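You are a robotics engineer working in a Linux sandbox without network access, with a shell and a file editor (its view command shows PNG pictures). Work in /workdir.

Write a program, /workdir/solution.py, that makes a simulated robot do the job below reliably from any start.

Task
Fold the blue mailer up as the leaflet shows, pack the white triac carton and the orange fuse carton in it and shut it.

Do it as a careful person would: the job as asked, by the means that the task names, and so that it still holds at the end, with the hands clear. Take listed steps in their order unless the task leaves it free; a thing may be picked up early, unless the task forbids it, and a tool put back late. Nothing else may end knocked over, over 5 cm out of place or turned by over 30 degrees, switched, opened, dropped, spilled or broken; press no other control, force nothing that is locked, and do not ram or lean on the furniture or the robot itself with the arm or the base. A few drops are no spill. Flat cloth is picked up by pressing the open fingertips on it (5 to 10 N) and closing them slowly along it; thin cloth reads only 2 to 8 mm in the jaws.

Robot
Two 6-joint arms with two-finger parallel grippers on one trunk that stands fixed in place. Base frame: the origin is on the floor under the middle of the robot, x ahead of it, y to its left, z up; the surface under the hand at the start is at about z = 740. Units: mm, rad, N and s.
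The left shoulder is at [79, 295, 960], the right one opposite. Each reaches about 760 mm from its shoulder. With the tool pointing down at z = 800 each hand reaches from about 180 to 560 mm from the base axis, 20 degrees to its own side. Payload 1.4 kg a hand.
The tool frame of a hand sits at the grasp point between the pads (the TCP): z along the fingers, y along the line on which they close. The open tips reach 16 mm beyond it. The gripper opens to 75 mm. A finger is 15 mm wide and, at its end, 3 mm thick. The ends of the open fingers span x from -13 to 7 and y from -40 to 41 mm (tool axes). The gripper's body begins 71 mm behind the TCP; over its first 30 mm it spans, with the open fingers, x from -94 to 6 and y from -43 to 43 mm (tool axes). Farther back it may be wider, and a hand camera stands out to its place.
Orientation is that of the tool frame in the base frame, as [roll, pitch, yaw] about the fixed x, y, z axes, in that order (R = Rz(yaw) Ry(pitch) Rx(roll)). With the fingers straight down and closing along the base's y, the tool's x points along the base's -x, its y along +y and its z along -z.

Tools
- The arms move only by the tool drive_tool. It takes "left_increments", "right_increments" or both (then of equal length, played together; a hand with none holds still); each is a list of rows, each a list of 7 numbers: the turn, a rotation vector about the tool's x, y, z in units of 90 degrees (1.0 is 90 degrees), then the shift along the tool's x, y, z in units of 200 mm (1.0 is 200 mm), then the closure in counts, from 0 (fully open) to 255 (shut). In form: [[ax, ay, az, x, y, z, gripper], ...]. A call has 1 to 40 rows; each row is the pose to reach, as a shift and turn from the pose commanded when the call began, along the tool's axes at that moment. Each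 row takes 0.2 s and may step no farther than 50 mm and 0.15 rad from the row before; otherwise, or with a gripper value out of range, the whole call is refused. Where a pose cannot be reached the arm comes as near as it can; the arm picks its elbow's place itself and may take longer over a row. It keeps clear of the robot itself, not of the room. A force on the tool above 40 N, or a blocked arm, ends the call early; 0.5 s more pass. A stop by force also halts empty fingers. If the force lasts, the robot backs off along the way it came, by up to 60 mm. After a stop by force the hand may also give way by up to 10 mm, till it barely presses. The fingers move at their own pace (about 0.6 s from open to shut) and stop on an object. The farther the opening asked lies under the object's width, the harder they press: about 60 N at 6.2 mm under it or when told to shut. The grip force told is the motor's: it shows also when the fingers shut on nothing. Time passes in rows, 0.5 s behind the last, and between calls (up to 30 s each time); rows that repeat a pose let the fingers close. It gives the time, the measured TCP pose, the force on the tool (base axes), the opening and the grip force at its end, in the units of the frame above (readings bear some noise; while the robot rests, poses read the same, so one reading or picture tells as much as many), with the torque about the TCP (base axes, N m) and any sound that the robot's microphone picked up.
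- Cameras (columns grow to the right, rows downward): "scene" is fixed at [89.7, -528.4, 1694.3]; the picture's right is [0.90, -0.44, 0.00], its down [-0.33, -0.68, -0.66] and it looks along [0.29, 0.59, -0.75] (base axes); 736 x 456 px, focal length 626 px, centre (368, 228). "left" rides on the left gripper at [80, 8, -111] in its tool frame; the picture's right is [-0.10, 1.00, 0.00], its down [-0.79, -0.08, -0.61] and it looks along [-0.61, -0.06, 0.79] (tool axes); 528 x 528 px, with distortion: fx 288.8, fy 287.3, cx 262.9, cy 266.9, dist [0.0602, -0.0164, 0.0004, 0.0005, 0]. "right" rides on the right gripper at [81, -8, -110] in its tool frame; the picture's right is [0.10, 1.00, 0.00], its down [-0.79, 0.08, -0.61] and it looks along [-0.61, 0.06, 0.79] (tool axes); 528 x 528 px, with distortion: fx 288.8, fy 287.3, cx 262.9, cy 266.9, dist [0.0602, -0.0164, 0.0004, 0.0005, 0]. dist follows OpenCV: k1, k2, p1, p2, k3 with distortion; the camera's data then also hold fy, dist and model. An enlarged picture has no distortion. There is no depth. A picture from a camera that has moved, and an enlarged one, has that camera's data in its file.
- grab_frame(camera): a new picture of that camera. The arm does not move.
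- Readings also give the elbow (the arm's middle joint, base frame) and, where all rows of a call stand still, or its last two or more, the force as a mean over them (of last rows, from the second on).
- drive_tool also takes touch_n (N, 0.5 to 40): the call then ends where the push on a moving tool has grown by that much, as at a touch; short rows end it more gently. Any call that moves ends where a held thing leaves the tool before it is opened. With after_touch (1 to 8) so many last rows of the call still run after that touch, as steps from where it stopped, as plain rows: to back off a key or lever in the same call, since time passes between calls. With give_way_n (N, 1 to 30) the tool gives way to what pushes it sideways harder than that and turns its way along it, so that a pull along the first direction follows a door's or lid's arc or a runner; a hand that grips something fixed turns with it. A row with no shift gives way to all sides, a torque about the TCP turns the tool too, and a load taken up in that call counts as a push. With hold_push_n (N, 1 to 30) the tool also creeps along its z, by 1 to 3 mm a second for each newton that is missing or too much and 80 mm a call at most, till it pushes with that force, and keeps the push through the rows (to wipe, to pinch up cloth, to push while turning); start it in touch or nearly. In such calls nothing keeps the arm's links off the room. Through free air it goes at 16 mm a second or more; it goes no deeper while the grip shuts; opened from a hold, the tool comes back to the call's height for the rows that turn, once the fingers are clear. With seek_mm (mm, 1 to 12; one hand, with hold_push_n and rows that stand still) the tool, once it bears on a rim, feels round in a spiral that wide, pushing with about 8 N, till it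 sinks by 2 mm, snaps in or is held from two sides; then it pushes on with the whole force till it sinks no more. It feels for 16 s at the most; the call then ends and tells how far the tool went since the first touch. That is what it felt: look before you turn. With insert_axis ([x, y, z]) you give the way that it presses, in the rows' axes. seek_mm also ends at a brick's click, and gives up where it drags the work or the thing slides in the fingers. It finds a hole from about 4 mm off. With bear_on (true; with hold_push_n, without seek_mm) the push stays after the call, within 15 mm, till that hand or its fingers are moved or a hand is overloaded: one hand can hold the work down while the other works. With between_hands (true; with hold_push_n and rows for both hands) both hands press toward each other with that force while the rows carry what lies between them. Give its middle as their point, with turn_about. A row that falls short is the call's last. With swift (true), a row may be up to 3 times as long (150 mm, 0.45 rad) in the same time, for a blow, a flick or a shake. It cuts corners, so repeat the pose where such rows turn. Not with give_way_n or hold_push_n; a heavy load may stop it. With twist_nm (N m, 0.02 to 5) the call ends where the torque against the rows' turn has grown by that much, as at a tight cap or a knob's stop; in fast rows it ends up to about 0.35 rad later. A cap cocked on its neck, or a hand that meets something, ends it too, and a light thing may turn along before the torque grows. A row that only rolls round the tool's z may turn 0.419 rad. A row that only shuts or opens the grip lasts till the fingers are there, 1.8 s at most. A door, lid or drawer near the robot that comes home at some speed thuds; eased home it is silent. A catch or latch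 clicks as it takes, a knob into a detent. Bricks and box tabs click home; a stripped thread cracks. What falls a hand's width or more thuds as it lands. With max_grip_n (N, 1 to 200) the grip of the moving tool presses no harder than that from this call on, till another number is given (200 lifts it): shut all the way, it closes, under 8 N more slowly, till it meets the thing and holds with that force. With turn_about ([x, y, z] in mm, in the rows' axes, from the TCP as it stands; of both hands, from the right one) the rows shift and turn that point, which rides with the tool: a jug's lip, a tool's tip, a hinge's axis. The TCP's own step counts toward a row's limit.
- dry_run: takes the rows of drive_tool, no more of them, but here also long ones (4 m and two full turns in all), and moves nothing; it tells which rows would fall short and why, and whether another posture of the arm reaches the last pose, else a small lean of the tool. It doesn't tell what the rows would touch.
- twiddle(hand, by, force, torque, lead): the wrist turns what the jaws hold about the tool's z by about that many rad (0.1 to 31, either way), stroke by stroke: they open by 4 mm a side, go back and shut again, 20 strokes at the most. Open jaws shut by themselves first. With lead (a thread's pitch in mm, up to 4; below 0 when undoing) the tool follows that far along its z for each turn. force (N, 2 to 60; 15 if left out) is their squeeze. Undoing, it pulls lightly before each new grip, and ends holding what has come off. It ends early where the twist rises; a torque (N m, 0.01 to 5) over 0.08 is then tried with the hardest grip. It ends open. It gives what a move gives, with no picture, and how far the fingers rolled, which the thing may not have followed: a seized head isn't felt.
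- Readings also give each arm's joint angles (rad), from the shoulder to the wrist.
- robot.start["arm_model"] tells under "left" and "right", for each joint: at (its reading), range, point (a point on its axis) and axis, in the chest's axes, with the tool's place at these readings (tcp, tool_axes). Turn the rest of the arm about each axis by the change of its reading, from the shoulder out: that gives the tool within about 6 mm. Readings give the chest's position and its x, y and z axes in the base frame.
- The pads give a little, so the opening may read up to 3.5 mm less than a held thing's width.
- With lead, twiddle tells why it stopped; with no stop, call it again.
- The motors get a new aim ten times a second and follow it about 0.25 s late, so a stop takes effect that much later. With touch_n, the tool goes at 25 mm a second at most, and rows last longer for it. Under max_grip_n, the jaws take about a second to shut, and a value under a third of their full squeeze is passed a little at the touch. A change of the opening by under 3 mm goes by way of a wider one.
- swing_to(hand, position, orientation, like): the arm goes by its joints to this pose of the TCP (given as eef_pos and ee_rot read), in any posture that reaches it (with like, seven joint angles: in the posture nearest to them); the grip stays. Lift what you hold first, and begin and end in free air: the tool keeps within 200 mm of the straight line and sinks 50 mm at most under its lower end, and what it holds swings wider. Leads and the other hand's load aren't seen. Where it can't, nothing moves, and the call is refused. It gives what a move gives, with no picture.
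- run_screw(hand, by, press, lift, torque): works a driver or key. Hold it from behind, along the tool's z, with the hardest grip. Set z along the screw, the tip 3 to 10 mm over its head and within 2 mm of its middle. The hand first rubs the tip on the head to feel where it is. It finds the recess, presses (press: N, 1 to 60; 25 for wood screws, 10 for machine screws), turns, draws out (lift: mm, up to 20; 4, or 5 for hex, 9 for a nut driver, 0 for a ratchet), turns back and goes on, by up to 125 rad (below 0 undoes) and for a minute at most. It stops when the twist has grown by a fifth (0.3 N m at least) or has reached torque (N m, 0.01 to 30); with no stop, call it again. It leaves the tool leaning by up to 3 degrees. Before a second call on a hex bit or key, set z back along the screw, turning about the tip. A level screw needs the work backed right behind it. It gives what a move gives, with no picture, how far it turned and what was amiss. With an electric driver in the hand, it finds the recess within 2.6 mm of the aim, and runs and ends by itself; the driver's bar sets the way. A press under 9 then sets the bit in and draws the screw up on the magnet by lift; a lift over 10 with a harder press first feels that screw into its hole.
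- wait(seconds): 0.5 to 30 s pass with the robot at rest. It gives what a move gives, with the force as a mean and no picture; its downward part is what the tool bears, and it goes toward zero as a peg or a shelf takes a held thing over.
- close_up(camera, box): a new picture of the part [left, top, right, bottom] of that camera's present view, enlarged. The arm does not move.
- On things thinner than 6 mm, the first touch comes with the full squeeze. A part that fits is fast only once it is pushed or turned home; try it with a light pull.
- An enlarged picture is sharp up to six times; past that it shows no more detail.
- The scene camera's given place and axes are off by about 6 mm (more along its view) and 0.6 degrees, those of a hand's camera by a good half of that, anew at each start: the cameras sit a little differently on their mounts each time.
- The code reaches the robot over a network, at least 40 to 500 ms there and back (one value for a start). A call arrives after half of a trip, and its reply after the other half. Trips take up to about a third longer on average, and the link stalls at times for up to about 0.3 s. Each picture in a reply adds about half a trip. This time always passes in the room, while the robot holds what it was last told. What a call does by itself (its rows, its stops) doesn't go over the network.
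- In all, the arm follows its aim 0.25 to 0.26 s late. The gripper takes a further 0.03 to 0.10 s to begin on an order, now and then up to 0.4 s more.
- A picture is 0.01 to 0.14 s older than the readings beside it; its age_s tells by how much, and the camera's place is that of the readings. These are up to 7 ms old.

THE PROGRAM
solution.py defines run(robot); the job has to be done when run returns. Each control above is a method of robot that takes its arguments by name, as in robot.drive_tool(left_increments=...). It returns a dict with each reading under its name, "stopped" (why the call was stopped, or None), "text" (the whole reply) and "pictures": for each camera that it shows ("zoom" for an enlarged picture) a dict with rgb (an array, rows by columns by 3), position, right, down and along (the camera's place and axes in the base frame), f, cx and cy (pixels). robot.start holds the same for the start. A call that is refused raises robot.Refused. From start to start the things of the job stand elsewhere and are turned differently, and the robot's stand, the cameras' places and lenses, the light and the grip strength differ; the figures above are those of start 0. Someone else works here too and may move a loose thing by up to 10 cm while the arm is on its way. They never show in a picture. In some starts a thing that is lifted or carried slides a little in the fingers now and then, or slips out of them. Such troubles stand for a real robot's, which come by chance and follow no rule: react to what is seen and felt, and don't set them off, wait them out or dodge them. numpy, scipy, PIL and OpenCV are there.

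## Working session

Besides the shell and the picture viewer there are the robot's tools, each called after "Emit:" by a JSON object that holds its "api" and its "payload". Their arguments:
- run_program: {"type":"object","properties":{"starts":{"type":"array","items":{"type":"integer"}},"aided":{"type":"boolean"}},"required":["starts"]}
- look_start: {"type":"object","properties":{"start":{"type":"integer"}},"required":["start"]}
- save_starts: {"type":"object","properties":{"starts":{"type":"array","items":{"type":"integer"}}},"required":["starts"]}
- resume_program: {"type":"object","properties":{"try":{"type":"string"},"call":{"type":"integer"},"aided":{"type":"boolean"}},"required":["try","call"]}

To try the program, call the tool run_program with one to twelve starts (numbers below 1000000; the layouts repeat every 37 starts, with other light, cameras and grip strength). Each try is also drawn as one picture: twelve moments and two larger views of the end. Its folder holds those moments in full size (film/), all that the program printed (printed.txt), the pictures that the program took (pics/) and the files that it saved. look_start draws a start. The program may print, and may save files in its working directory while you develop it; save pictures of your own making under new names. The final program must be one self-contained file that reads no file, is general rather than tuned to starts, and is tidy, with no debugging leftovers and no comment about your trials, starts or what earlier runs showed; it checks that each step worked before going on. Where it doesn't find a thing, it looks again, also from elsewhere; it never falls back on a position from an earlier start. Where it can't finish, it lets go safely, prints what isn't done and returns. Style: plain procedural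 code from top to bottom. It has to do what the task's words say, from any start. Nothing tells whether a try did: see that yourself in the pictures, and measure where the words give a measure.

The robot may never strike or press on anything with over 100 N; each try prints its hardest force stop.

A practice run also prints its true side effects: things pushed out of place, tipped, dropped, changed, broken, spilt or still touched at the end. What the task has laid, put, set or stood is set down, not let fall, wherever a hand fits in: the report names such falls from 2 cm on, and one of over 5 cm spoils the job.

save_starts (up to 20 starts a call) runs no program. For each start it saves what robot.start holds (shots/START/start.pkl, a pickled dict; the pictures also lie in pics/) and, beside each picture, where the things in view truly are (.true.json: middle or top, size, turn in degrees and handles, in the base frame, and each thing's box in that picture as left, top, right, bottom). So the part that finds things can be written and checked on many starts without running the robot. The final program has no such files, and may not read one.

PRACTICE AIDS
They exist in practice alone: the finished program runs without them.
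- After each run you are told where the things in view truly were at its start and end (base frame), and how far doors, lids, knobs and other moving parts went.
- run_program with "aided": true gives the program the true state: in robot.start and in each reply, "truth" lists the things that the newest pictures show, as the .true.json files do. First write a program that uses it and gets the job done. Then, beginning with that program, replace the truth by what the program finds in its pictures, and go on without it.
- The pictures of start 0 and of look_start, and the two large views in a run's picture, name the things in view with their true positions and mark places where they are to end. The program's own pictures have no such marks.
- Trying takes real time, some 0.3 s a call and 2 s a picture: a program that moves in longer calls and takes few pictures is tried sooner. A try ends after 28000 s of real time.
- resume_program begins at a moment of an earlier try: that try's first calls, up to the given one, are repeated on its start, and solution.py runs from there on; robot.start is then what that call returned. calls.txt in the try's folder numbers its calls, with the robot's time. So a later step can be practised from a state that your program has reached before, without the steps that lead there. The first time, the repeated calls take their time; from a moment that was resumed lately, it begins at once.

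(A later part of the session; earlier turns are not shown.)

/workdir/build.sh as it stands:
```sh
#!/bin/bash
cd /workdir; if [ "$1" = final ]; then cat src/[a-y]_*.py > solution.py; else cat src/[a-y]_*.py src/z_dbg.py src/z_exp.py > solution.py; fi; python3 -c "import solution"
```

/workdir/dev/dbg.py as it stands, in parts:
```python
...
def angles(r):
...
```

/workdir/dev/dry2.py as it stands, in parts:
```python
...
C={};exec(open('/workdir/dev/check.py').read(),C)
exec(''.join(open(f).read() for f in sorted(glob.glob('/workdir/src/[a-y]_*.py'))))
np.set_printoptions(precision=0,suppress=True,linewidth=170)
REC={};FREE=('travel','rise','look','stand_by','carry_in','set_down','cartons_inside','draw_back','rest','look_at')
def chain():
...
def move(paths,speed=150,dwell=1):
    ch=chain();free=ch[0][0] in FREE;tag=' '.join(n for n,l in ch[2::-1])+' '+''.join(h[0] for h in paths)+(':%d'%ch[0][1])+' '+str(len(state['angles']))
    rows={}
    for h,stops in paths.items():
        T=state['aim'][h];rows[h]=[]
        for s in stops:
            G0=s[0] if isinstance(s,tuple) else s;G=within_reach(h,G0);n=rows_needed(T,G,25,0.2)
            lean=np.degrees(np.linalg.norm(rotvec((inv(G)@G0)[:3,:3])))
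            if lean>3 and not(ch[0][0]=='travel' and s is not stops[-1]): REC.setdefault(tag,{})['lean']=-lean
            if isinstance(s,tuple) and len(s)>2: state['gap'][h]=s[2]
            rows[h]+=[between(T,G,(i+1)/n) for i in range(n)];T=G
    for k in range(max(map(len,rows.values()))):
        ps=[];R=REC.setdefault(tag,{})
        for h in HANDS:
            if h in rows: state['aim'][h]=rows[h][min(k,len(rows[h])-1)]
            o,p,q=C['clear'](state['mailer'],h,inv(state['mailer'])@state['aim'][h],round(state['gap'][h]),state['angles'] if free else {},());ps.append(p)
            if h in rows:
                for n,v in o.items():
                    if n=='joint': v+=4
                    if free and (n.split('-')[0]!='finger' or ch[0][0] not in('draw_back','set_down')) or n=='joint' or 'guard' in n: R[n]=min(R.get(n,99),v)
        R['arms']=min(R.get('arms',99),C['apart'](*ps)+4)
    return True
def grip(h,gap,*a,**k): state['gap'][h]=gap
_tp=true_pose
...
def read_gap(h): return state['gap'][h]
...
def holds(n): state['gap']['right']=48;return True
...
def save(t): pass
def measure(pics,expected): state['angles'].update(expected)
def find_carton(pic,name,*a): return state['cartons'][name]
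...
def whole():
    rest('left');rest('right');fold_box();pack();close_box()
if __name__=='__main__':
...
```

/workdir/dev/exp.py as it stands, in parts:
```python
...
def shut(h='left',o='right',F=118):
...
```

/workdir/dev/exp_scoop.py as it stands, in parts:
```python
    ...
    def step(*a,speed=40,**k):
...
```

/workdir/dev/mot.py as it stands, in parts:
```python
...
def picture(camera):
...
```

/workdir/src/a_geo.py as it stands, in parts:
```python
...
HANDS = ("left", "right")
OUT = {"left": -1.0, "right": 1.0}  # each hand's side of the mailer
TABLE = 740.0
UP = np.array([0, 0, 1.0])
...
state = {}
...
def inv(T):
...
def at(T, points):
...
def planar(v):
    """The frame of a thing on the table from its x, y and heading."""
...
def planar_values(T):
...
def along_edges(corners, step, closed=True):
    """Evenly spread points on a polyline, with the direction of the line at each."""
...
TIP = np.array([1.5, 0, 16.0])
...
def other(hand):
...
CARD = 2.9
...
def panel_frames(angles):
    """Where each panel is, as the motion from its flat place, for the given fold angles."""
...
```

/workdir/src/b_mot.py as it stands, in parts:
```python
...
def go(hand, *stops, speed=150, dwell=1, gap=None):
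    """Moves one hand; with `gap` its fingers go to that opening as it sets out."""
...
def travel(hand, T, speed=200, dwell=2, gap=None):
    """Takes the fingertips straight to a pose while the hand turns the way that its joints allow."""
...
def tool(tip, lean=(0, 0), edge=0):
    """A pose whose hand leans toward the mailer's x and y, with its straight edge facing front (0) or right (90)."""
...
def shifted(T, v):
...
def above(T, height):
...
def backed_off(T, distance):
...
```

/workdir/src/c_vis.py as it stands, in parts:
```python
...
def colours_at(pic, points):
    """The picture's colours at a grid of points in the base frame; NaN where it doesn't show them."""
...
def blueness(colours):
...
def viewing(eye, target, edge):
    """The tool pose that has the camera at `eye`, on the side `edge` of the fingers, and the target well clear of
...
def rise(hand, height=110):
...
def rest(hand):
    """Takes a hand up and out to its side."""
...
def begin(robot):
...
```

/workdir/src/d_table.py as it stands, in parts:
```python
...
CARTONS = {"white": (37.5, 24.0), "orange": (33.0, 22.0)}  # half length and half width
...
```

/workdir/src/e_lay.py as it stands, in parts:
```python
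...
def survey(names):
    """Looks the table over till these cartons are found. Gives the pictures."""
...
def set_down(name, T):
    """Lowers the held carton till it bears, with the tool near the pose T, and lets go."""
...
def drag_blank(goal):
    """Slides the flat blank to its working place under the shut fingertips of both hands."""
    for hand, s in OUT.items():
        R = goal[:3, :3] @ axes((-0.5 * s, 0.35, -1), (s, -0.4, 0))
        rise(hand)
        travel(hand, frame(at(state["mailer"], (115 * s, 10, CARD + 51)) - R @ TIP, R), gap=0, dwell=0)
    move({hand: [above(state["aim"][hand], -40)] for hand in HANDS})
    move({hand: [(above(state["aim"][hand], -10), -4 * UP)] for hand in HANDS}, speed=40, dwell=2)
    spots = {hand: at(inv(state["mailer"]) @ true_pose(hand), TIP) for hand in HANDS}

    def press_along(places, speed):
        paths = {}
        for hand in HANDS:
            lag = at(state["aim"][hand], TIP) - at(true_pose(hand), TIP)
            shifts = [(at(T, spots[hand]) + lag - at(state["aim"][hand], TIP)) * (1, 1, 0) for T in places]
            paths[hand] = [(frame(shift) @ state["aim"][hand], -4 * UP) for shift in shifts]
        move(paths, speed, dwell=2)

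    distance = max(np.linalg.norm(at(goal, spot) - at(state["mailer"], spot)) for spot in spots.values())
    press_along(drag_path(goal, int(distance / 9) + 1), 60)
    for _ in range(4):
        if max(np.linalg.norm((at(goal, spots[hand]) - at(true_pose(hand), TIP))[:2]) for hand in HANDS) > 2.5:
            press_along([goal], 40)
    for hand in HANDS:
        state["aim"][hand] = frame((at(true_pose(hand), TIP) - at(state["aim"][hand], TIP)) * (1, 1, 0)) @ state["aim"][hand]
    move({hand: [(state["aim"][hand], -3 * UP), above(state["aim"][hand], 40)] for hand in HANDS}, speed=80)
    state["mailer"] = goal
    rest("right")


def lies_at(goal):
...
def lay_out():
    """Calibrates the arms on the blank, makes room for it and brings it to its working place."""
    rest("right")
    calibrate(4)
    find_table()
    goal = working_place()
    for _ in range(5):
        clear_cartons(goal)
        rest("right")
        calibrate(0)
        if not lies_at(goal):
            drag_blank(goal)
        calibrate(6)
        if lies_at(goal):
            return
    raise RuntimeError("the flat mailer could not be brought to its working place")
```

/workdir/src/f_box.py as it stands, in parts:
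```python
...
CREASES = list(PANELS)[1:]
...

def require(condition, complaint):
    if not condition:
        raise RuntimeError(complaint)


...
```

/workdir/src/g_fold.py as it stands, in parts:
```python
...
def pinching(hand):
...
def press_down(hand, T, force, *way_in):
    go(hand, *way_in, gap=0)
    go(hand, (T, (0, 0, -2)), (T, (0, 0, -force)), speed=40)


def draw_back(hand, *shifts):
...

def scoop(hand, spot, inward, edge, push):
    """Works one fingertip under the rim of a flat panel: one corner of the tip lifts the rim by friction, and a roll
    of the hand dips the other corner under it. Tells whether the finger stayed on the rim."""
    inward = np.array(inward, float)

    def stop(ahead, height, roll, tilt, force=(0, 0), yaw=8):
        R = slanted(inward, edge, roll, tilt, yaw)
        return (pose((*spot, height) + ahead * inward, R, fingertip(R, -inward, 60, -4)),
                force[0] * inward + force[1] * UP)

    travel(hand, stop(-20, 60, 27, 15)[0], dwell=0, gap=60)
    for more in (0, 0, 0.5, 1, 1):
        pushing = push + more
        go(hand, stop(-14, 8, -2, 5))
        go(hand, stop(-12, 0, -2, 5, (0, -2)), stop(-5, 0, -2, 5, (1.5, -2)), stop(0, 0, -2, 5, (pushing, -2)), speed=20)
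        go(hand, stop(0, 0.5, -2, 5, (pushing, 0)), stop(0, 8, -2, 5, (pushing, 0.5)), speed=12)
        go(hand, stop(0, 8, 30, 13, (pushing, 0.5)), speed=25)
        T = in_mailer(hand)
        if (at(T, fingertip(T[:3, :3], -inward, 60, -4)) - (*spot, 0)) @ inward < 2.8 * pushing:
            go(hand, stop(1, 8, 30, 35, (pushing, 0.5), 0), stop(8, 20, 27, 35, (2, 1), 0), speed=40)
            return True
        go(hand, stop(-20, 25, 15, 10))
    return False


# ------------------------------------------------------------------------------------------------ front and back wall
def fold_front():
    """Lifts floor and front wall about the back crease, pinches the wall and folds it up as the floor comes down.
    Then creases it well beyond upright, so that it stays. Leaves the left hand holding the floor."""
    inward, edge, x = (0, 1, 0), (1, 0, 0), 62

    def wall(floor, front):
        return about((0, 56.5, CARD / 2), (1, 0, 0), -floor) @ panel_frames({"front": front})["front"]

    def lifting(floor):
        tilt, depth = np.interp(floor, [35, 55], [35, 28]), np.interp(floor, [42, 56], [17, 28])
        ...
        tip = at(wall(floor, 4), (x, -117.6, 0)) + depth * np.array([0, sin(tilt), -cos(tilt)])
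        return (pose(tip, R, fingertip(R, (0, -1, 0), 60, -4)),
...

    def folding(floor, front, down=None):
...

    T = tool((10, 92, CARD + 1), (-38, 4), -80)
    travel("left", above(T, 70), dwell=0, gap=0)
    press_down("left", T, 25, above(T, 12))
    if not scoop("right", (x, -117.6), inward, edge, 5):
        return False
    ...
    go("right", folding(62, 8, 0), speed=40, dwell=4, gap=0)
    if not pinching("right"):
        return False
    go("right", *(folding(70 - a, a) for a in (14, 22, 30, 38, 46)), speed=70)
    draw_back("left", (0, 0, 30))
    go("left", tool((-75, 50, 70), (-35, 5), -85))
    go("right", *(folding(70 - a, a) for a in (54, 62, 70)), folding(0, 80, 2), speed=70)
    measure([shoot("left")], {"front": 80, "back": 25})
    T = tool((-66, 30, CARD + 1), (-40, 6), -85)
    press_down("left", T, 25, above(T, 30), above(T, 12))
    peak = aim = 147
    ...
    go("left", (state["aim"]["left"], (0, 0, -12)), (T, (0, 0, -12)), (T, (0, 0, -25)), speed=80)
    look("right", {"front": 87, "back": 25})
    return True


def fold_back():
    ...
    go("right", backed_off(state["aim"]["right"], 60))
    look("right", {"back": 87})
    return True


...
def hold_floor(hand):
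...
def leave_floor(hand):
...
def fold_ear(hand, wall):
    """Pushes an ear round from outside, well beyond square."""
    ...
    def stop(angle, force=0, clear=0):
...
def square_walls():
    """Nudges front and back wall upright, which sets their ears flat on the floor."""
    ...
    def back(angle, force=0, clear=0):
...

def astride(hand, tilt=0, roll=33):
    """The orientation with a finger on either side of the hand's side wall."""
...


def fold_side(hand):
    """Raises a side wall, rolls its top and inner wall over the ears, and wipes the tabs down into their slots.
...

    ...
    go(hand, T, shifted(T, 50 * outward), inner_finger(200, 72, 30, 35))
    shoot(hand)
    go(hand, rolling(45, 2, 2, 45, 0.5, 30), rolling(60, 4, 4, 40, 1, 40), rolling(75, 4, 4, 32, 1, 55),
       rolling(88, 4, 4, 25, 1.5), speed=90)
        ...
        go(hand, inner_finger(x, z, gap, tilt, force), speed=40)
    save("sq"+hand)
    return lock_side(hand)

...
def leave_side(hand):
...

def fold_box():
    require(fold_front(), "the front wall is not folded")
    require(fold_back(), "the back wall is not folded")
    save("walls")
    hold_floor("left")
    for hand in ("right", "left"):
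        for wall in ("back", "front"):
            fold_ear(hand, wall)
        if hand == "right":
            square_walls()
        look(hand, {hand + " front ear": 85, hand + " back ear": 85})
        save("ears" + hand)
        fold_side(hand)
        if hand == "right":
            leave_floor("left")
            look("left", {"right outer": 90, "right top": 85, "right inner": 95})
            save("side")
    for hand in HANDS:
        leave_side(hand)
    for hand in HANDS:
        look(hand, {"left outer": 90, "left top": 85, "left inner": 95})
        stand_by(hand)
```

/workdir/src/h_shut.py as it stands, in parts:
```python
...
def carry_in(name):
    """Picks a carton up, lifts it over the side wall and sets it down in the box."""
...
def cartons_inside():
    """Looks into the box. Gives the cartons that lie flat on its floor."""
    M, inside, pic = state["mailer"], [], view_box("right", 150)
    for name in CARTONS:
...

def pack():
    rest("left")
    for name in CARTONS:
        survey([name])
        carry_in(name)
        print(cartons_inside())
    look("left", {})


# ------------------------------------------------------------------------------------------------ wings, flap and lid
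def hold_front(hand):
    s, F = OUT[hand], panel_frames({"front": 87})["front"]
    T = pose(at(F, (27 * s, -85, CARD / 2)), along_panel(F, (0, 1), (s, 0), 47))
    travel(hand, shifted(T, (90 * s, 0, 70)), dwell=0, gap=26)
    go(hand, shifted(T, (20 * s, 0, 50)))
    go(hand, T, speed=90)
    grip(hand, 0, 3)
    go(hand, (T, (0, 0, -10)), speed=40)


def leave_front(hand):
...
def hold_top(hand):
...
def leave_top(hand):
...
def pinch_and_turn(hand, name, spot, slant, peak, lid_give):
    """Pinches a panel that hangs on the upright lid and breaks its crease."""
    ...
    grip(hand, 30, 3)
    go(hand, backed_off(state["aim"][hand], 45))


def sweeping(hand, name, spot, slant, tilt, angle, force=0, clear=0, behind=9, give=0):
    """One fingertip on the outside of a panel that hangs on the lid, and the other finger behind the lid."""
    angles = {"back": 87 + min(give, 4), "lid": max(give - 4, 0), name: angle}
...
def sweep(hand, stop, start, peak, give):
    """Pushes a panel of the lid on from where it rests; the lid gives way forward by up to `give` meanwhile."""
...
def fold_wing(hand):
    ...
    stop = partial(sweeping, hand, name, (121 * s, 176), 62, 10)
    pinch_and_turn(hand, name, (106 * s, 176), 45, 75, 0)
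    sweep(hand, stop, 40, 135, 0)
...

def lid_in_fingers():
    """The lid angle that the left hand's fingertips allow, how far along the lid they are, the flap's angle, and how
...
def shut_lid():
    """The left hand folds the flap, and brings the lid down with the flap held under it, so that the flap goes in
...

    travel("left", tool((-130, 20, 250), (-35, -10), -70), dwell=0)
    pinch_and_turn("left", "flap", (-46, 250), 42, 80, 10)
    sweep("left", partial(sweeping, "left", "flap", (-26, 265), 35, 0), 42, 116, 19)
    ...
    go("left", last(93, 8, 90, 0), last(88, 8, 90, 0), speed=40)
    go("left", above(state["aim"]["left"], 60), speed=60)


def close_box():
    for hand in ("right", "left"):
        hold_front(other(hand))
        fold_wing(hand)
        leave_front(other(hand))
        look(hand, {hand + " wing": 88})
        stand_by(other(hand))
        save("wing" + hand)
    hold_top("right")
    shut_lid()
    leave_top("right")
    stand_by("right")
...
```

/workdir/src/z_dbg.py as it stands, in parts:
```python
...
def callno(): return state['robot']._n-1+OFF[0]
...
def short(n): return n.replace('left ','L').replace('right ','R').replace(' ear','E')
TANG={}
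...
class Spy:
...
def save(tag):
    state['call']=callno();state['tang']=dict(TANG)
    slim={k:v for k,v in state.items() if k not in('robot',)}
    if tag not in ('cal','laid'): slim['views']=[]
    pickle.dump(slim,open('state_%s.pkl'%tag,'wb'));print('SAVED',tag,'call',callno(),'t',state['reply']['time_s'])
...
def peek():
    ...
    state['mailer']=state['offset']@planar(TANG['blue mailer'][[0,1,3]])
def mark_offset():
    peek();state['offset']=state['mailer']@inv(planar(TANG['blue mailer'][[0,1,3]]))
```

```bash
cd /workdir; python3 - <<'E'
def sub(p,*pairs):
    p='/workdir/src/'+p;s=open(p).read()
    for a,b in pairs:
        if isinstance(a,tuple): a=s[s.index(a[0]):s.index(a[1]) if a[1] else None]
        assert a in s,a
        s=s.replace(a,b)
    open(p,'w').write(s)
open('/workdir/dev/sub.py','w').write('''def sub(p,*pairs):
    p='/workdir/src/'+p;s=open(p).read()
    for a,b in pairs:
        if isinstance(a,tuple): a=s[s.index(a[0]):s.index(a[1],s.index(a[0])) if a[1] else None]
        assert s.count(a)==1,(s.count(a),a)
        s=s.replace(a,b)
    open(p,'w').write(s)
''')
sub('f_box.py',(("def require(",None),'''def ear_angle(pic, hand, wall):
    """The angle at which an ear's brown top edge shows best against the blue around it."""
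    name = "%s %s ear" % (hand, wall)
    edge = along_edges([(104, 114.8, 0), (117.4, 113.6, 0), (142.6, 99.6, 0)], 3, False)[0]
    edge = edge * (OUT[hand], 1 if wall == "back" else -1, 0)

    def contrast(angle):
        F = state["mailer"] @ panel_frames({**state["angles"], name: angle})[name]
        blue = np.nan_to_num(blueness(colours_at(pic, at(F, edge[:, None] + np.arange(-6, 10)[:, None] * UP))))
        return np.mean(np.minimum(blue[:, 0], blue[:, -1]) - blue[:, 3:-3].min(1))

    return max(range(-15, 125, 5), key=contrast)


def stand_by(hand):
    """Takes a hand to where it waits, up and out beside the box."""
    travel(hand, tool((220 * OUT[hand], -20, 130), (25 * OUT[hand], -15), 20 * OUT[hand]), dwell=0)


def view_box(hand, out, ahead, height):
    """A picture of the box from this place on the hand's side of it."""
    s, M = OUT[hand], state["mailer"]
    rise(hand)
    travel(hand, viewing(at(M, (out * s, ahead, height)), at(M, (35 * s, 10, 35)), M[:3, :3] @ (s, -0.8, 0)), gap=75)
    return shoot(hand)


def look(hand, folded=()):
    """Measures the mailer, from one place after another till it is seen. Gives the picture."""
    for eye in ((200, -160, 250), (240, -100, 300), (170, -170, 340)):
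        pic = view_box(hand, *eye)
        if measure(pic, dict(folded)):
            stand_by(hand)
            return pic
    raise RuntimeError("the mailer was lost from sight")


def stands(hand, folded, tolerance=15):
    """Looks whether the panels have these angles."""
    look(hand, folded)
    return all(abs(state["angles"][name] - angle) < tolerance for name, angle in folded.items())


def persist(complaint, step, *arguments):
    """Repeats a step till it tells that it has worked."""
    if not any(step(*arguments) for _ in range(3)):
        raise RuntimeError(complaint)
'''))
sub('g_fold.py',
('''    go(hand, (T, (0, 0, -2)), (T, (0, 0, -force)), speed=40)
''','''    while not go(hand, (T, (0, 0, -2)), (T, (0, 0, -force)), speed=40) and force > 10:
        force -= 5
'''),
('''def fold_front():
''','''def hold_blank():
    """Pins the back wall's panel with the left hand. Tells whether the blank still lies where it was laid."""
    T = tool((10, 92, CARD + 1), (-38, 4), -80)
    travel("left", above(T, 70), dwell=0, gap=0)
    press_down("left", T, 25, above(T, 12))
    pic = view_box("right", 170, -130, 260)
    fit = fit_blank(pic, inv(pic["pose"]) @ state["mailer"])
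    if fit and lies_at(planar(planar_values(pic["pose"] @ fit[0]))):
        return True
    draw_back("left", (0, 0, 60))
    rest("left")
    return False


def fold_front():
'''),
('''    T = tool((10, 92, CARD + 1), (-38, 4), -80)
    travel("left", above(T, 70), dwell=0, gap=0)
    press_down("left", T, 25, above(T, 12))
    if not scoop("right", (x''','''    if not scoop("right", (x'''),
('''    if not pinching("right"):
        return False
    go("right", *(folding(70 - a, a) for a in (14''','''    if not pinching("right"):
        return withdraw("right")
    go("right", *(folding(70 - a, a) for a in (14'''),
('''    measure([shoot("left")], {"front": 80, "back": 25})
''',''),
('''    look("right", {"front": 87, "back": 25})
    return True
''','''    state["angles"]["back"] = 25
    if not stands("right", {"front": 87}):
        raise RuntimeError("the front wall does not stay up")
    return True
'''),
('''def scoop(''','''def withdraw(hand):
    """Opens the fingers after a miss and draws them back."""
    go(hand, state["aim"][hand], gap=40, dwell=3)
    go(hand, backed_off(state["aim"][hand], 50))
    return False


def scoop('''),
('''    if not pinching("right"):
        return False
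    hold =''','''    if not pinching("right"):
        withdraw("right")
        look("right", {"back": 40})
        return False
    hold ='''),
('''    look("right", {"back": 87})
    return True
''','''    if not stands("right", {"back": 87}):
        raise RuntimeError("the back wall does not stay up")
    return True
'''),
('''def astride(''','''def fold_ears(hand):
    for wall in ("back", "front"):
        if state["angles"]["%s %s ear" % (hand, wall)] < 65:
            fold_ear(hand, wall)
    if hand == "right":
        square_walls()
    state["angles"].update({hand + " front ear": 85, hand + " back ear": 85})
    pic = look(hand)
    ears = {"%s %s ear" % (hand, wall): ear_angle(pic, hand, wall) for wall in ("back", "front")}
    state["angles"].update(ears)
    return min(ears.values()) >= 65


def astride('''),
('''    shoot(hand)
''',''),
('''    save("sq"+hand)
''',''),
(("def fold_box():",None),'''def fold_box():
    persist("the flat mailer does not stay in its place", lambda: lay_out() and hold_blank())
    save("laid")
    fold_walls()


def fold_walls():
    persist("the front wall could not be lifted", fold_front)
    save("front")
    persist("the back wall could not be lifted", fold_back)
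    save("walls")
    hold_floor("left")
    for hand in ("right", "left"):
        persist("the %s ears do not stay folded" % hand, fold_ears, hand)
        save("ears" + hand)
        if not fold_side(hand):
            raise RuntimeError("the %s side wall is not locked" % hand)
        state["angles"].update({hand + " outer": 90, hand + " top": 85, hand + " inner": 95})
        if hand == "right":
            leave_floor("left")
            look("left")
            save("side")
    for hand in HANDS:
        leave_side(hand)
    for hand in HANDS:
        if not stands(hand, {hand + " outer": 90}):
            raise RuntimeError("the %s side wall does not stay up" % hand)
'''))
sub('e_lay.py',('''        if lies_at(goal):
            return
''','''        if lies_at(goal):
            return True
'''),('(above(state["aim"][hand], -10), -4 * UP)','(above(state["aim"][hand], -10), -7 * UP)'),('@ state["aim"][hand], -4 * UP) for shift','@ state["aim"][hand], -7 * UP) for shift'))
sub('h_shut.py',
('''view_box("right", 150)''','''view_box("right", 130, -70, 260)'''),
(("def pack():","# ------------------------------------------------------------------------------------------------ wings"),'''def pack():
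    rest("left")
    inside = []
    for _ in range(7):
        name = next((name for name in CARTONS if name not in inside), None)
        if name is None:
            return
        survey([name])
        carry_in(name)
        inside = cartons_inside()
        look("right")
    raise RuntimeError("the cartons could not be put in the box")


'''),
('''    grip(hand, 0, 3)
    go(hand, (T, (0, 0, -10)), speed=40)
''','''    grip(hand, 0, 3)
    go(hand, (T, (0, 0, -10)), speed=40)
    return pinching(hand)
'''),
('''    grip(hand, 0, 3)
    go(hand, *map(stop, (10''','''    grip(hand, 0, 3)
    if not pinching(hand):
        return withdraw(hand)
    go(hand, *map(stop, (10'''),
('''    go(hand, backed_off(state["aim"][hand], 45))


def sweeping''','''    go(hand, backed_off(state["aim"][hand], 45))
    return True


def sweeping'''),
(('''    pinch_and_turn(hand, name, (106''','''def lid_in_fingers'''),'''    if hold_front(other(hand)) and (state["angles"][name] > 20 or pinch_and_turn(hand, name, (106 * s, 176), 45, 75, 0)):
        sweep(hand, stop, 40, 135, 0)
        go(hand, stop(156, behind=0), speed=50, dwell=15)
        go(hand, *map(stop, (135, 115, 100, 85)), stop(80, clear=12), speed=90)
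        go(hand, shifted(state["aim"][hand], (25 * s, 0, 0)), tool((170 * s, 0, 150), (45 * s, -15), 70 * s))
    leave_front(other(hand))
    stand_by(other(hand))
    return stands(hand, {name: 90}, 20)


'''),
('''    travel("left", tool((-130, 20, 250), (-35, -10), -70), dwell=0)
''','''    hold_top("right")
    travel("left", tool((-130, 20, 250), (-35, -10), -70), dwell=0)
'''),
(('''    go("left", above(state["aim"]["left"], 60), speed=60)''',None),'''    go("left", above(state["aim"]["left"], 60), speed=60)
    leave_top("right")
    stand_by("right")
    state["angles"]["flap"] = 90
    return stands("left", {"lid": 90}, 8)


def close_box():
    for hand in ("right", "left"):
        persist("the %s wing of the lid does not stay folded" % hand, fold_wing, hand)
        save("wing" + hand)
    if not shut_lid():
        raise RuntimeError("the lid does not stay shut")
'''))
open('/workdir/src/i_run.py','w').write('''

# ------------------------------------------------------------------------------------------------ the job
def let_go():
    """Sets down a carton that is still held, frees the fingers and takes both hands away."""
    for name in CARTONS:
        if state["gap"]["right"] == 0 and holds(name):
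            T = state["aim"]["right"]
            set_down(name, above(T, TABLE + 8 - at(T, TIP)[2]))
    for hand in HANDS:
        go(hand, state["aim"][hand], speed=60)
        grip(hand, min(read_gap(hand) + 20, 75), max_grip_n=200)
        rise(hand, 130)
    for hand in HANDS:
        rest(hand)


def run(robot):
    begin(robot)
    to_do = [("fold the mailer", fold_box), ("pack the cartons", pack), ("shut the lid", close_box)]
    try:
        while to_do:
            to_do[0][1]()
            to_do.pop(0)
        print("The mailer is folded, packed and shut.")
    except (RuntimeError, robot.Refused) as trouble:
        print("Not done: %s (%s)." % (", ".join(name for name, _ in to_do), trouble))
    let_go()
''')
sub('z_dbg.py',(("def measure(pics","def mark_offset"),'''_measure=measure
def measure(pic,folded):
    before=planar_values(state['mailer']);ok=_measure(pic,folded)
    s='  MEASURE #%d %s %s moved %s %s'%(callno(),pic['hand'][0],ok,planar_values(state['mailer'])-before,{short(n):round(state['angles'].get(n,0)) for n in folded})
    if state.get('offset') is not None and 'blue mailer' in TANG:
        s+=' err %s'%planar_values(inv(state['offset']@planar(TANG['blue mailer'][[0,1,3]]))@state['mailer'])
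    print(s);return ok
_ear_angle=ear_angle
def ear_angle(pic,hand,wall):
    a=_ear_angle(pic,hand,wall);print('  EAR',hand,wall,a,TANG.get(hand+' '+wall+' ear'));return a
'''),
("def mark_offset():\n    peek();state","def mark_offset():\n    if 'truth' not in peek(): return\n    state"),
("    state['call']=callno();","    if tag=='laid': mark_offset()\n    state['call']=callno();"),
("if tag not in ('cal','laid'): slim","if tag not in ('cal',): slim"))
open('/workdir/src/z_exp.py','w').write('''_run=run;_pack=pack;_close=close_box
def pack(): save('box');_pack();save('packed')
def run(robot): _run(Spy(robot))
''')
E
./build.sh
python3 - <<'E'
p='/workdir/dev/dry2.py';s=open(p).read()
s=s.replace("def measure(pics,expected): state['angles'].update(expected)","""def measure(pic,expected): state['angles']={**dict.fromkeys(CREASES,0),**state['angles'],**expected};return True
def ear_angle(*a): return 85
def lay_out(): return True
def fit_blank(pic,seen): return seen,None
def shoot(h): return {'pose':np.eye(4)}
def cartons_inside():
    view_box("right", 130, -70, 260);state['n']=state.get('n',0)+1;return list(CARTONS)[:state['n']]""")
s=s.replace("def grip(h,gap,*a,**k): state['gap'][h]=gap","def grip(h,gap,*a,**k): state['gap'][h]=gap;state['clicks']+=2").replace("FREE=('travel',","FREE=('view_box','travel',").replace("+' '+str(len(state['angles']))","+' '+str(sum(v>0 for v in state['angles'].values()))")
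s=s.replace("pack();close_box()","pack();close_box();let_go()")
open(p,'w').write(s)
E
time python3 dev/dry2.py "[(378,124,-88),(396,120,-88)]" 2>&1 | cut -c1-150
```

```text
(378, 124, -88)
cartons_inside view_box travel r:429 12 | finger-flap 5
(396, 120, -88)
persist <genexpr> fold_front r:1367 0 | lean -4
persist <genexpr> fold_front r:1371 0 | lean -4
cartons_inside view_box travel r:429 12 | finger-flap 5
real	0m4.811s
user	0m4.764s
sys	0m0.048s
```

```bash
cd /workdir; sed -i 's/view_box("right", 130, -70, 260)/view_box("right", 150, -110, 260)/' src/h_shut.py dev/dry2.py; python3 dev/dry2.py "[(378,124,-88),(412,116,-88)]" 2>&1 | cut -c1-150; 
cat >> src/z_exp.py <<'E'
import builtins
LOG=[None]
def print(*a,**k):
    s=' '.join(map(str,a))
    if LOG[0] is None: LOG[0]=open('log.txt','w')
    LOG[0].write(s+'\n');LOG[0].flush()
    if s.startswith(('Not done','The mailer','!')): builtins.print(s)
E
./build.sh
```

```text
(378, 124, -88)
(412, 116, -88)
persist <genexpr> fold_front r:1367 0 | lean -6
persist <genexpr> fold_front r:1371 0 | lean -6
<genexpr> fold_ears square_walls r:1471 2 | lean -6
<genexpr> fold_ears square_walls r:1473 2 | lean -6
```

Emit:
{"api": "run_program", "payload": {"starts": [0,8,11,3], "aided": true}}

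```text
start 0: the program ran to its end; ended at 741 s after 363 calls; force stops 0; side effects: none; picture: runs/053_start0/film.png
truly, at the start (base frame, mm): blue mailer middle [379.0, 131.0, 741.0], turned -107.0 degrees; blue mailer inside top [383.0, 130.0, 743.0], turned -107.0 degrees; orange fuse carton middle [470.0, -114.0, 749.0], turned -42.0 degrees; blue mailer left front ear middle [331.0, 266.0, 741.0], turned to -0.0 degrees (shut 90.0, open 0.0); cartridge fuse middle [369.0, -580.0, 751.0], turned -90.0 degrees; blue mailer front wall middle [296.0, 157.0, 741.0], turned to 0.0 degrees (shut 90.0, open 0.0); cartridge fuse middle [413.0, -580.0, 751.0], turned -90.0 degrees; fuse rest middle [390.0, -580.0, 745.0], turned -90.0 degrees; scrap tray middle [335.0, -405.0, 751.0], turned -90.0 degrees; blue mailer left outer wall middle [415.0, 250.0, 741.0], turned to -0.0 degrees (shut 90.0, open 0.0); blue mailer left wall top middle [425.0, 282.0, 741.0], turned to 0.0 degrees (shut 90.0, open 0.0); ring choke middle [365.0, -650.0, 746.0], turned -90.0 degrees; blue mailer left inner wall middle [435.0, 314.0, 741.0], turned to 0.0 degrees (shut 90.0, open 0.0); blue mailer left back ear middle [495.0, 216.0, 741.0], turned to 0.0 degrees (shut 90.0, open 0.0); ring choke middle [425.0, -650.0, 746.0], turned -90.0 degrees; blue mailer back wall middle [462.0, 106.0, 741.0], turned to -0.0 degrees (shut 90.0, open 0.0)
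truly, at the end (base frame, mm): blue mailer middle [408.0, 121.0, 741.0], turned -90.0 degrees; white triac carton middle [548.0, -181.0, 749.0], turned 14.0 degrees; blue mailer inside top [412.0, 121.0, 743.0], turned -90.0 degrees; orange fuse carton middle [508.0, -111.0, 749.0], turned 23.0 degrees; scrap tray middle [335.0, -405.0, 751.0], turned -90.0 degrees; cartridge fuse middle [369.0, -580.0, 751.0], turned -90.0 degrees; scorched processor middle [335.0, -225.0, 757.0], turned -90.0 degrees; fuse rest middle [390.0, -580.0, 745.0], turned -90.0 degrees; chip stand middle [335.0, -225.0, 747.0], turned -90.0 degrees; red thumb nut middle [503.0, -370.0, 790.0], turned -90.0 degrees; cartridge fuse middle [413.0, -580.0, 751.0], turned -90.0 degrees; blue mailer left front ear middle [375.0, 212.0, 772.0], turned to 89.5 degrees (shut 90.0, open 0.0); blue mailer left wall top middle [408.0, 211.0, 804.0], turned to 69.5 degrees (shut 90.0, open 0.0); blue mailer left outer wall middle [408.0, 215.0, 772.0], turned to 89.8 degrees (shut 90.0, open 0.0); blue mailer left lid wing middle [473.0, 225.0, 858.0], turned to 0.2 degrees (shut 90.0, open 0.0); finned cooler middle [503.0, -320.0, 780.0], turned -90.0 degrees
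truly, parts that move: blue mailer left front ear turns from 90 (shut) to 0 (open) degrees: -0 at the start, -26.3 to 159.8 on the way, 89.5 at the end; blue mailer front wall turns from 90 (shut) to 0 (open) degrees: 0 at the start, 0 to 145.8 on the way, 85.7 at the end; blue mailer left outer wall turns from 90 (shut) to 0 (open) degrees: -0 at the start, -0.1 to 90.4 on the way, 89.8 at the end; blue mailer left wall top turns from 90 (shut) to 0 (open) degrees: 0 at the start, -0.7 to 98.1 on the way, 69.5 at the end; blue mailer left inner wall turns from 90 (shut) to 0 (open) degrees: 0 at the start, 0 to 113 on the way, 109.1 at the end; blue mailer left back ear turns from 90 (shut) to 0 (open) degrees: 0 at the start, -13.3 to 134.9 on the way, 89.5 at the end; blue mailer back wall turns from 90 (shut) to 0 (open) degrees: -0 at the start, -0 to 92.4 on the way, 85.6 at the end; blue mailer right outer wall turns from 90 (shut) to 0 (open) degrees: -0 at the start, -0 to 90.4 on the way, 89.6 at the end
Not done: fold the mailer, pack the cartons, shut the lid (the left side wall is not locked).

start 8: the program ran to its end; ended at 889 s after 366 calls; force stops 1, the hardest at 40 N; side effects: none; picture: runs/053_start8/film.png
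truly, at the start (base frame, mm): blue mailer middle [296.0, 40.0, 741.0], turned -97.0 degrees; white triac carton middle [394.0, -252.0, 749.0], turned -95.0 degrees; blue mailer inside top [300.0, 40.0, 743.0], turned -97.0 degrees; orange fuse carton middle [291.0, -244.0, 749.0], turned 77.0 degrees; blue mailer right inner wall middle [273.0, -150.0, 741.0], turned to 0.0 degrees (shut 90.0, open 0.0); blue mailer right wall top middle [277.0, -117.0, 741.0], turned to 0.0 degrees (shut 90.0, open 0.0); blue mailer right outer wall middle [281.0, -83.0, 741.0], turned to -0.0 degrees (shut 90.0, open 0.0); blue mailer right back ear middle [367.0, -84.0, 741.0], turned to 0.0 degrees (shut 90.0, open 0.0); scorched processor middle [285.0, -325.0, 757.0], turned -90.0 degrees; blue mailer right front ear middle [197.0, -63.0, 741.0], turned to -0.0 degrees (shut 90.0, open 0.0); chip stand middle [285.0, -325.0, 747.0], turned -90.0 degrees; blue mailer left inner wall middle [320.0, 230.0, 741.0], turned to 0.0 degrees (shut 90.0, open 0.0); blue mailer right lid wing middle [455.0, -85.0, 741.0], turned to 0.0 degrees (shut 90.0, open 0.0); red thumb nut middle [453.0, -370.0, 790.0], turned -90.0 degrees; blue mailer left wall top middle [316.0, 197.0, 741.0], turned to 0.0 degrees (shut 90.0, open 0.0); blue mailer back wall middle [383.0, 29.0, 741.0], turned to -0.0 degrees (shut 90.0, open 0.0)
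truly, at the end (base frame, mm): blue mailer middle [376.0, 112.0, 750.0], turned -88.0 degrees; white triac carton middle [394.0, -252.0, 749.0], turned -95.0 degrees; blue mailer inside top [380.0, 112.0, 751.0], turned -88.0 degrees; orange fuse carton middle [291.0, -244.0, 749.0], turned 77.0 degrees; scorched processor middle [285.0, -325.0, 757.0], turned -90.0 degrees; scrap tray middle [285.0, -505.0, 751.0], turned -90.0 degrees; chip stand middle [285.0, -325.0, 747.0], turned -90.0 degrees; red thumb nut middle [453.0, -370.0, 790.0], turned -90.0 degrees; red thumb nut middle [453.0, -470.0, 790.0], turned -90.0 degrees; blue mailer left inner wall middle [370.0, 303.0, 751.0], turned to -0.0 degrees (shut 90.0, open 0.0); finned cooler middle [453.0, -420.0, 780.0], turned -90.0 degrees; blue mailer left front ear middle [315.0, 225.0, 787.0], turned to -9.4 degrees (shut 90.0, open 0.0); processor middle [453.0, -420.0, 764.0], turned -90.0 degrees; mainboard middle [445.0, -420.0, 760.0], turned -90.0 degrees; blue mailer left wall top middle [371.0, 270.0, 750.0], turned to 0.8 degrees (shut 90.0, open 0.0); blue mailer left outer wall middle [372.0, 236.0, 750.0], turned to 0.4 degrees (shut 90.0, open 0.0)
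truly, parts that move: blue mailer right inner wall turns from 90 (shut) to 0 (open) degrees: 0 at the start, 0 to 0 on the way, -0 at the end; blue mailer right wall top turns from 90 (shut) to 0 (open) degrees: 0 at the start, 0 to 1.3 on the way, 1 at the end; blue mailer right outer wall turns from 90 (shut) to 0 (open) degrees: -0 at the start, -0.1 to 3 on the way, 0.2 at the end; blue mailer right back ear turns from 90 (shut) to 0 (open) degrees: 0 at the start, 0 to 0.3 on the way, 0.3 at the end; blue mailer right front ear turns from 90 (shut) to 0 (open) degrees: -0 at the start, -12.7 to 0.2 on the way, -1 at the end; blue mailer left inner wall turns from 90 (shut) to 0 (open) degrees: 0 at the start, 0 to 0 on the way, -0 at the end; blue mailer right lid wing turns from 90 (shut) to 0 (open) degrees: 0 at the start, 0 to 0.3 on the way, 0.3 at the end; blue mailer left wall top turns from 90 (shut) to 0 (open) degrees: 0 at the start, 0 to 0.9 on the way, 0.8 at the end
Not done: fold the mailer, pack the cartons, shut the lid (the mailer was lost from sight).

start 11: the program ran to its end; ended at 717 s after 369 calls; force stops 0; side effects: none; picture: runs/053_start11/film.png
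truly, at the start (base frame, mm): blue mailer middle [490.0, 36.0, 741.0], turned -123.0 degrees; white triac carton middle [525.0, -308.0, 749.0], turned 157.0 degrees; blue mailer inside top [494.0, 34.0, 743.0], turned -123.0 degrees; orange fuse carton middle [621.0, -211.0, 749.0], turned -34.0 degrees; scrap tray middle [435.0, -555.0, 751.0], turned -90.0 degrees; scorched processor middle [435.0, -375.0, 757.0], turned -90.0 degrees; chip stand middle [435.0, -375.0, 747.0], turned -90.0 degrees; blue mailer left front ear middle [480.0, 179.0, 741.0], turned to -0.0 degrees (shut 90.0, open 0.0); cartridge fuse middle [469.0, -730.0, 751.0], turned -90.0 degrees; blue mailer left inner wall middle [593.0, 197.0, 741.0], turned to 0.0 degrees (shut 90.0, open 0.0); red thumb nut middle [603.0, -520.0, 790.0], turned -90.0 degrees; fuse rest middle [490.0, -730.0, 745.0], turned -90.0 degrees; blue mailer left wall top middle [575.0, 169.0, 741.0], turned to 0.0 degrees (shut 90.0, open 0.0); red thumb nut middle [603.0, -420.0, 790.0], turned -90.0 degrees; finned cooler middle [603.0, -470.0, 780.0], turned -90.0 degrees; cartridge fuse middle [513.0, -730.0, 751.0], turned -90.0 degrees
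truly, at the end (base frame, mm): blue mailer middle [409.0, 107.0, 742.0], turned -92.0 degrees; white triac carton middle [525.0, -308.0, 749.0], turned 157.0 degrees; blue mailer inside top [413.0, 107.0, 743.0], turned -92.0 degrees; orange fuse carton middle [618.0, -233.0, 749.0], turned 6.0 degrees; scorched processor middle [435.0, -375.0, 757.0], turned -90.0 degrees; chip stand middle [435.0, -375.0, 747.0], turned -90.0 degrees; blue mailer left inner wall middle [416.0, 298.0, 742.0], turned to 0.0 degrees (shut 90.0, open 0.0); blue mailer left front ear middle [328.0, 225.0, 742.0], turned to 0.1 degrees (shut 90.0, open 0.0); blue mailer left wall top middle [415.0, 265.0, 742.0], turned to 0.7 degrees (shut 90.0, open 0.0); scrap tray middle [435.0, -555.0, 751.0], turned -90.0 degrees; blue mailer left outer wall middle [414.0, 231.0, 742.0], turned to 0.0 degrees (shut 90.0, open 0.0); blue mailer front wall middle [323.0, 110.0, 742.0], turned to 0.1 degrees (shut 90.0, open 0.0); blue mailer left back ear middle [499.0, 219.0, 742.0], turned to 0.0 degrees (shut 90.0, open 0.0); red thumb nut middle [603.0, -420.0, 790.0], turned -90.0 degrees; finned cooler middle [603.0, -470.0, 780.0], turned -90.0 degrees; red thumb nut middle [603.0, -520.0, 790.0], turned -90.0 degrees
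truly, parts that move: blue mailer left front ear turns from 90 (shut) to 0 (open) degrees: -0 at the start, -0 to 0.1 on the way, 0.1 at the end; blue mailer left inner wall turns from 90 (shut) to 0 (open) degrees: 0 at the start, 0 to 0 on the way, 0 at the end; blue mailer left wall top turns from 90 (shut) to 0 (open) degrees: 0 at the start, 0 to 0.7 on the way, 0.7 at the end; blue mailer right inner wall turns from 90 (shut) to 0 (open) degrees: 0 at the start, 0 to 0 on the way, -0 at the end; blue mailer right wall top turns from 90 (shut) to 0 (open) degrees: 0 at the start, 0 to 0.7 on the way, 0.7 at the end; blue mailer front wall turns from 90 (shut) to 0 (open) degrees: 0 at the start, 0 to 0.1 on the way, 0.1 at the end; blue mailer left outer wall turns from 90 (shut) to 0 (open) degrees: -0 at the start, -0 to -0 on the way, 0 at the end; blue mailer right front ear turns from 90 (shut) to 0 (open) degrees: -0 at the start, -0 to 0.1 on the way, 0.1 at the end
Not done: fold the mailer, pack the cartons, shut the lid (the flat mailer could not be brought to its working place).

start 3: the program ran to its end; ended at 833 s after 395 calls; force stops 0; side effects: none; picture: runs/053_start3/film.png
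truly, at the start (base frame, mm): blue mailer middle [392.0, 69.0, 741.0], turned -108.0 degrees; white triac carton middle [323.0, -235.0, 749.0], turned -163.0 degrees; blue mailer inside top [395.0, 67.0, 743.0], turned -108.0 degrees; orange fuse carton middle [423.0, -233.0, 749.0], turned 35.0 degrees; scrap tray middle [335.0, -505.0, 751.0], turned -90.0 degrees; cartridge fuse middle [369.0, -680.0, 751.0], turned -90.0 degrees; blue mailer front wall middle [309.0, 96.0, 741.0], turned to 0.0 degrees (shut 90.0, open 0.0); fuse rest middle [390.0, -680.0, 745.0], turned -90.0 degrees; blue mailer left front ear middle [346.0, 205.0, 741.0], turned to -0.0 degrees (shut 90.0, open 0.0); cartridge fuse middle [413.0, -680.0, 751.0], turned -90.0 degrees; red thumb nut middle [503.0, -470.0, 790.0], turned -90.0 degrees; blue mailer left outer wall middle [431.0, 186.0, 741.0], turned to -0.0 degrees (shut 90.0, open 0.0); blue mailer right front ear middle [274.0, -14.0, 741.0], turned to -0.0 degrees (shut 90.0, open 0.0); ring choke middle [365.0, -750.0, 746.0], turned -90.0 degrees; blue mailer left wall top middle [441.0, 219.0, 741.0], turned to 0.0 degrees (shut 90.0, open 0.0); finned cooler middle [503.0, -420.0, 780.0], turned -90.0 degrees
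truly, at the end (base frame, mm): blue mailer middle [412.0, 119.0, 741.0], turned -89.0 degrees; white triac carton middle [527.0, -201.0, 749.0], turned -169.0 degrees; blue mailer inside top [416.0, 119.0, 743.0], turned -89.0 degrees; orange fuse carton middle [423.0, -233.0, 749.0], turned 35.0 degrees; scorched processor middle [335.0, -325.0, 757.0], turned -90.0 degrees; scrap tray middle [335.0, -505.0, 751.0], turned -90.0 degrees; chip stand middle [335.0, -325.0, 747.0], turned -90.0 degrees; blue mailer left wall top middle [410.0, 249.0, 793.0], turned to 53.1 degrees (shut 90.0, open 0.0); red thumb nut middle [503.0, -370.0, 790.0], turned -90.0 degrees; red thumb nut middle [503.0, -470.0, 790.0], turned -90.0 degrees; blue mailer left inner wall middle [410.0, 219.0, 802.0], turned to 63.7 degrees (shut 90.0, open 0.0); finned cooler middle [503.0, -420.0, 780.0], turned -90.0 degrees; blue mailer left front ear middle [377.0, 210.0, 772.0], turned to 87.6 degrees (shut 90.0, open 0.0); blue mailer left outer wall middle [410.0, 232.0, 766.0], turned to 51.7 degrees (shut 90.0, open 0.0); processor middle [503.0, -420.0, 764.0], turned -90.0 degrees; mainboard middle [495.0, -420.0, 760.0], turned -90.0 degrees
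truly, parts that move: blue mailer front wall turns from 90 (shut) to 0 (open) degrees: 0 at the start, 0 to 145.6 on the way, 85.7 at the end; blue mailer left front ear turns from 90 (shut) to 0 (open) degrees: -0 at the start, -25.6 to 157.8 on the way, 87.6 at the end; blue mailer left outer wall turns from 90 (shut) to 0 (open) degrees: -0 at the start, -0 to 90.4 on the way, 51.7 at the end; blue mailer right front ear turns from 90 (shut) to 0 (open) degrees: -0 at the start, -17.9 to 147.1 on the way, 89.5 at the end; blue mailer left wall top turns from 90 (shut) to 0 (open) degrees: 0 at the start, -0.9 to 98.3 on the way, 53.1 at the end; blue mailer right outer wall turns from 90 (shut) to 0 (open) degrees: -0 at the start, -0.1 to 90.4 on the way, 89.5 at the end; blue mailer left back ear turns from 90 (shut) to 0 (open) degrees: 0 at the start, -13.4 to 147.9 on the way, 83.5 at the end; blue mailer back wall turns from 90 (shut) to 0 (open) degrees: -0 at the start, -0 to 92.4 on the way, 85.9 at the end
Not done: fold the mailer, pack the cartons, shut the lid (the left side wall is not locked).
```

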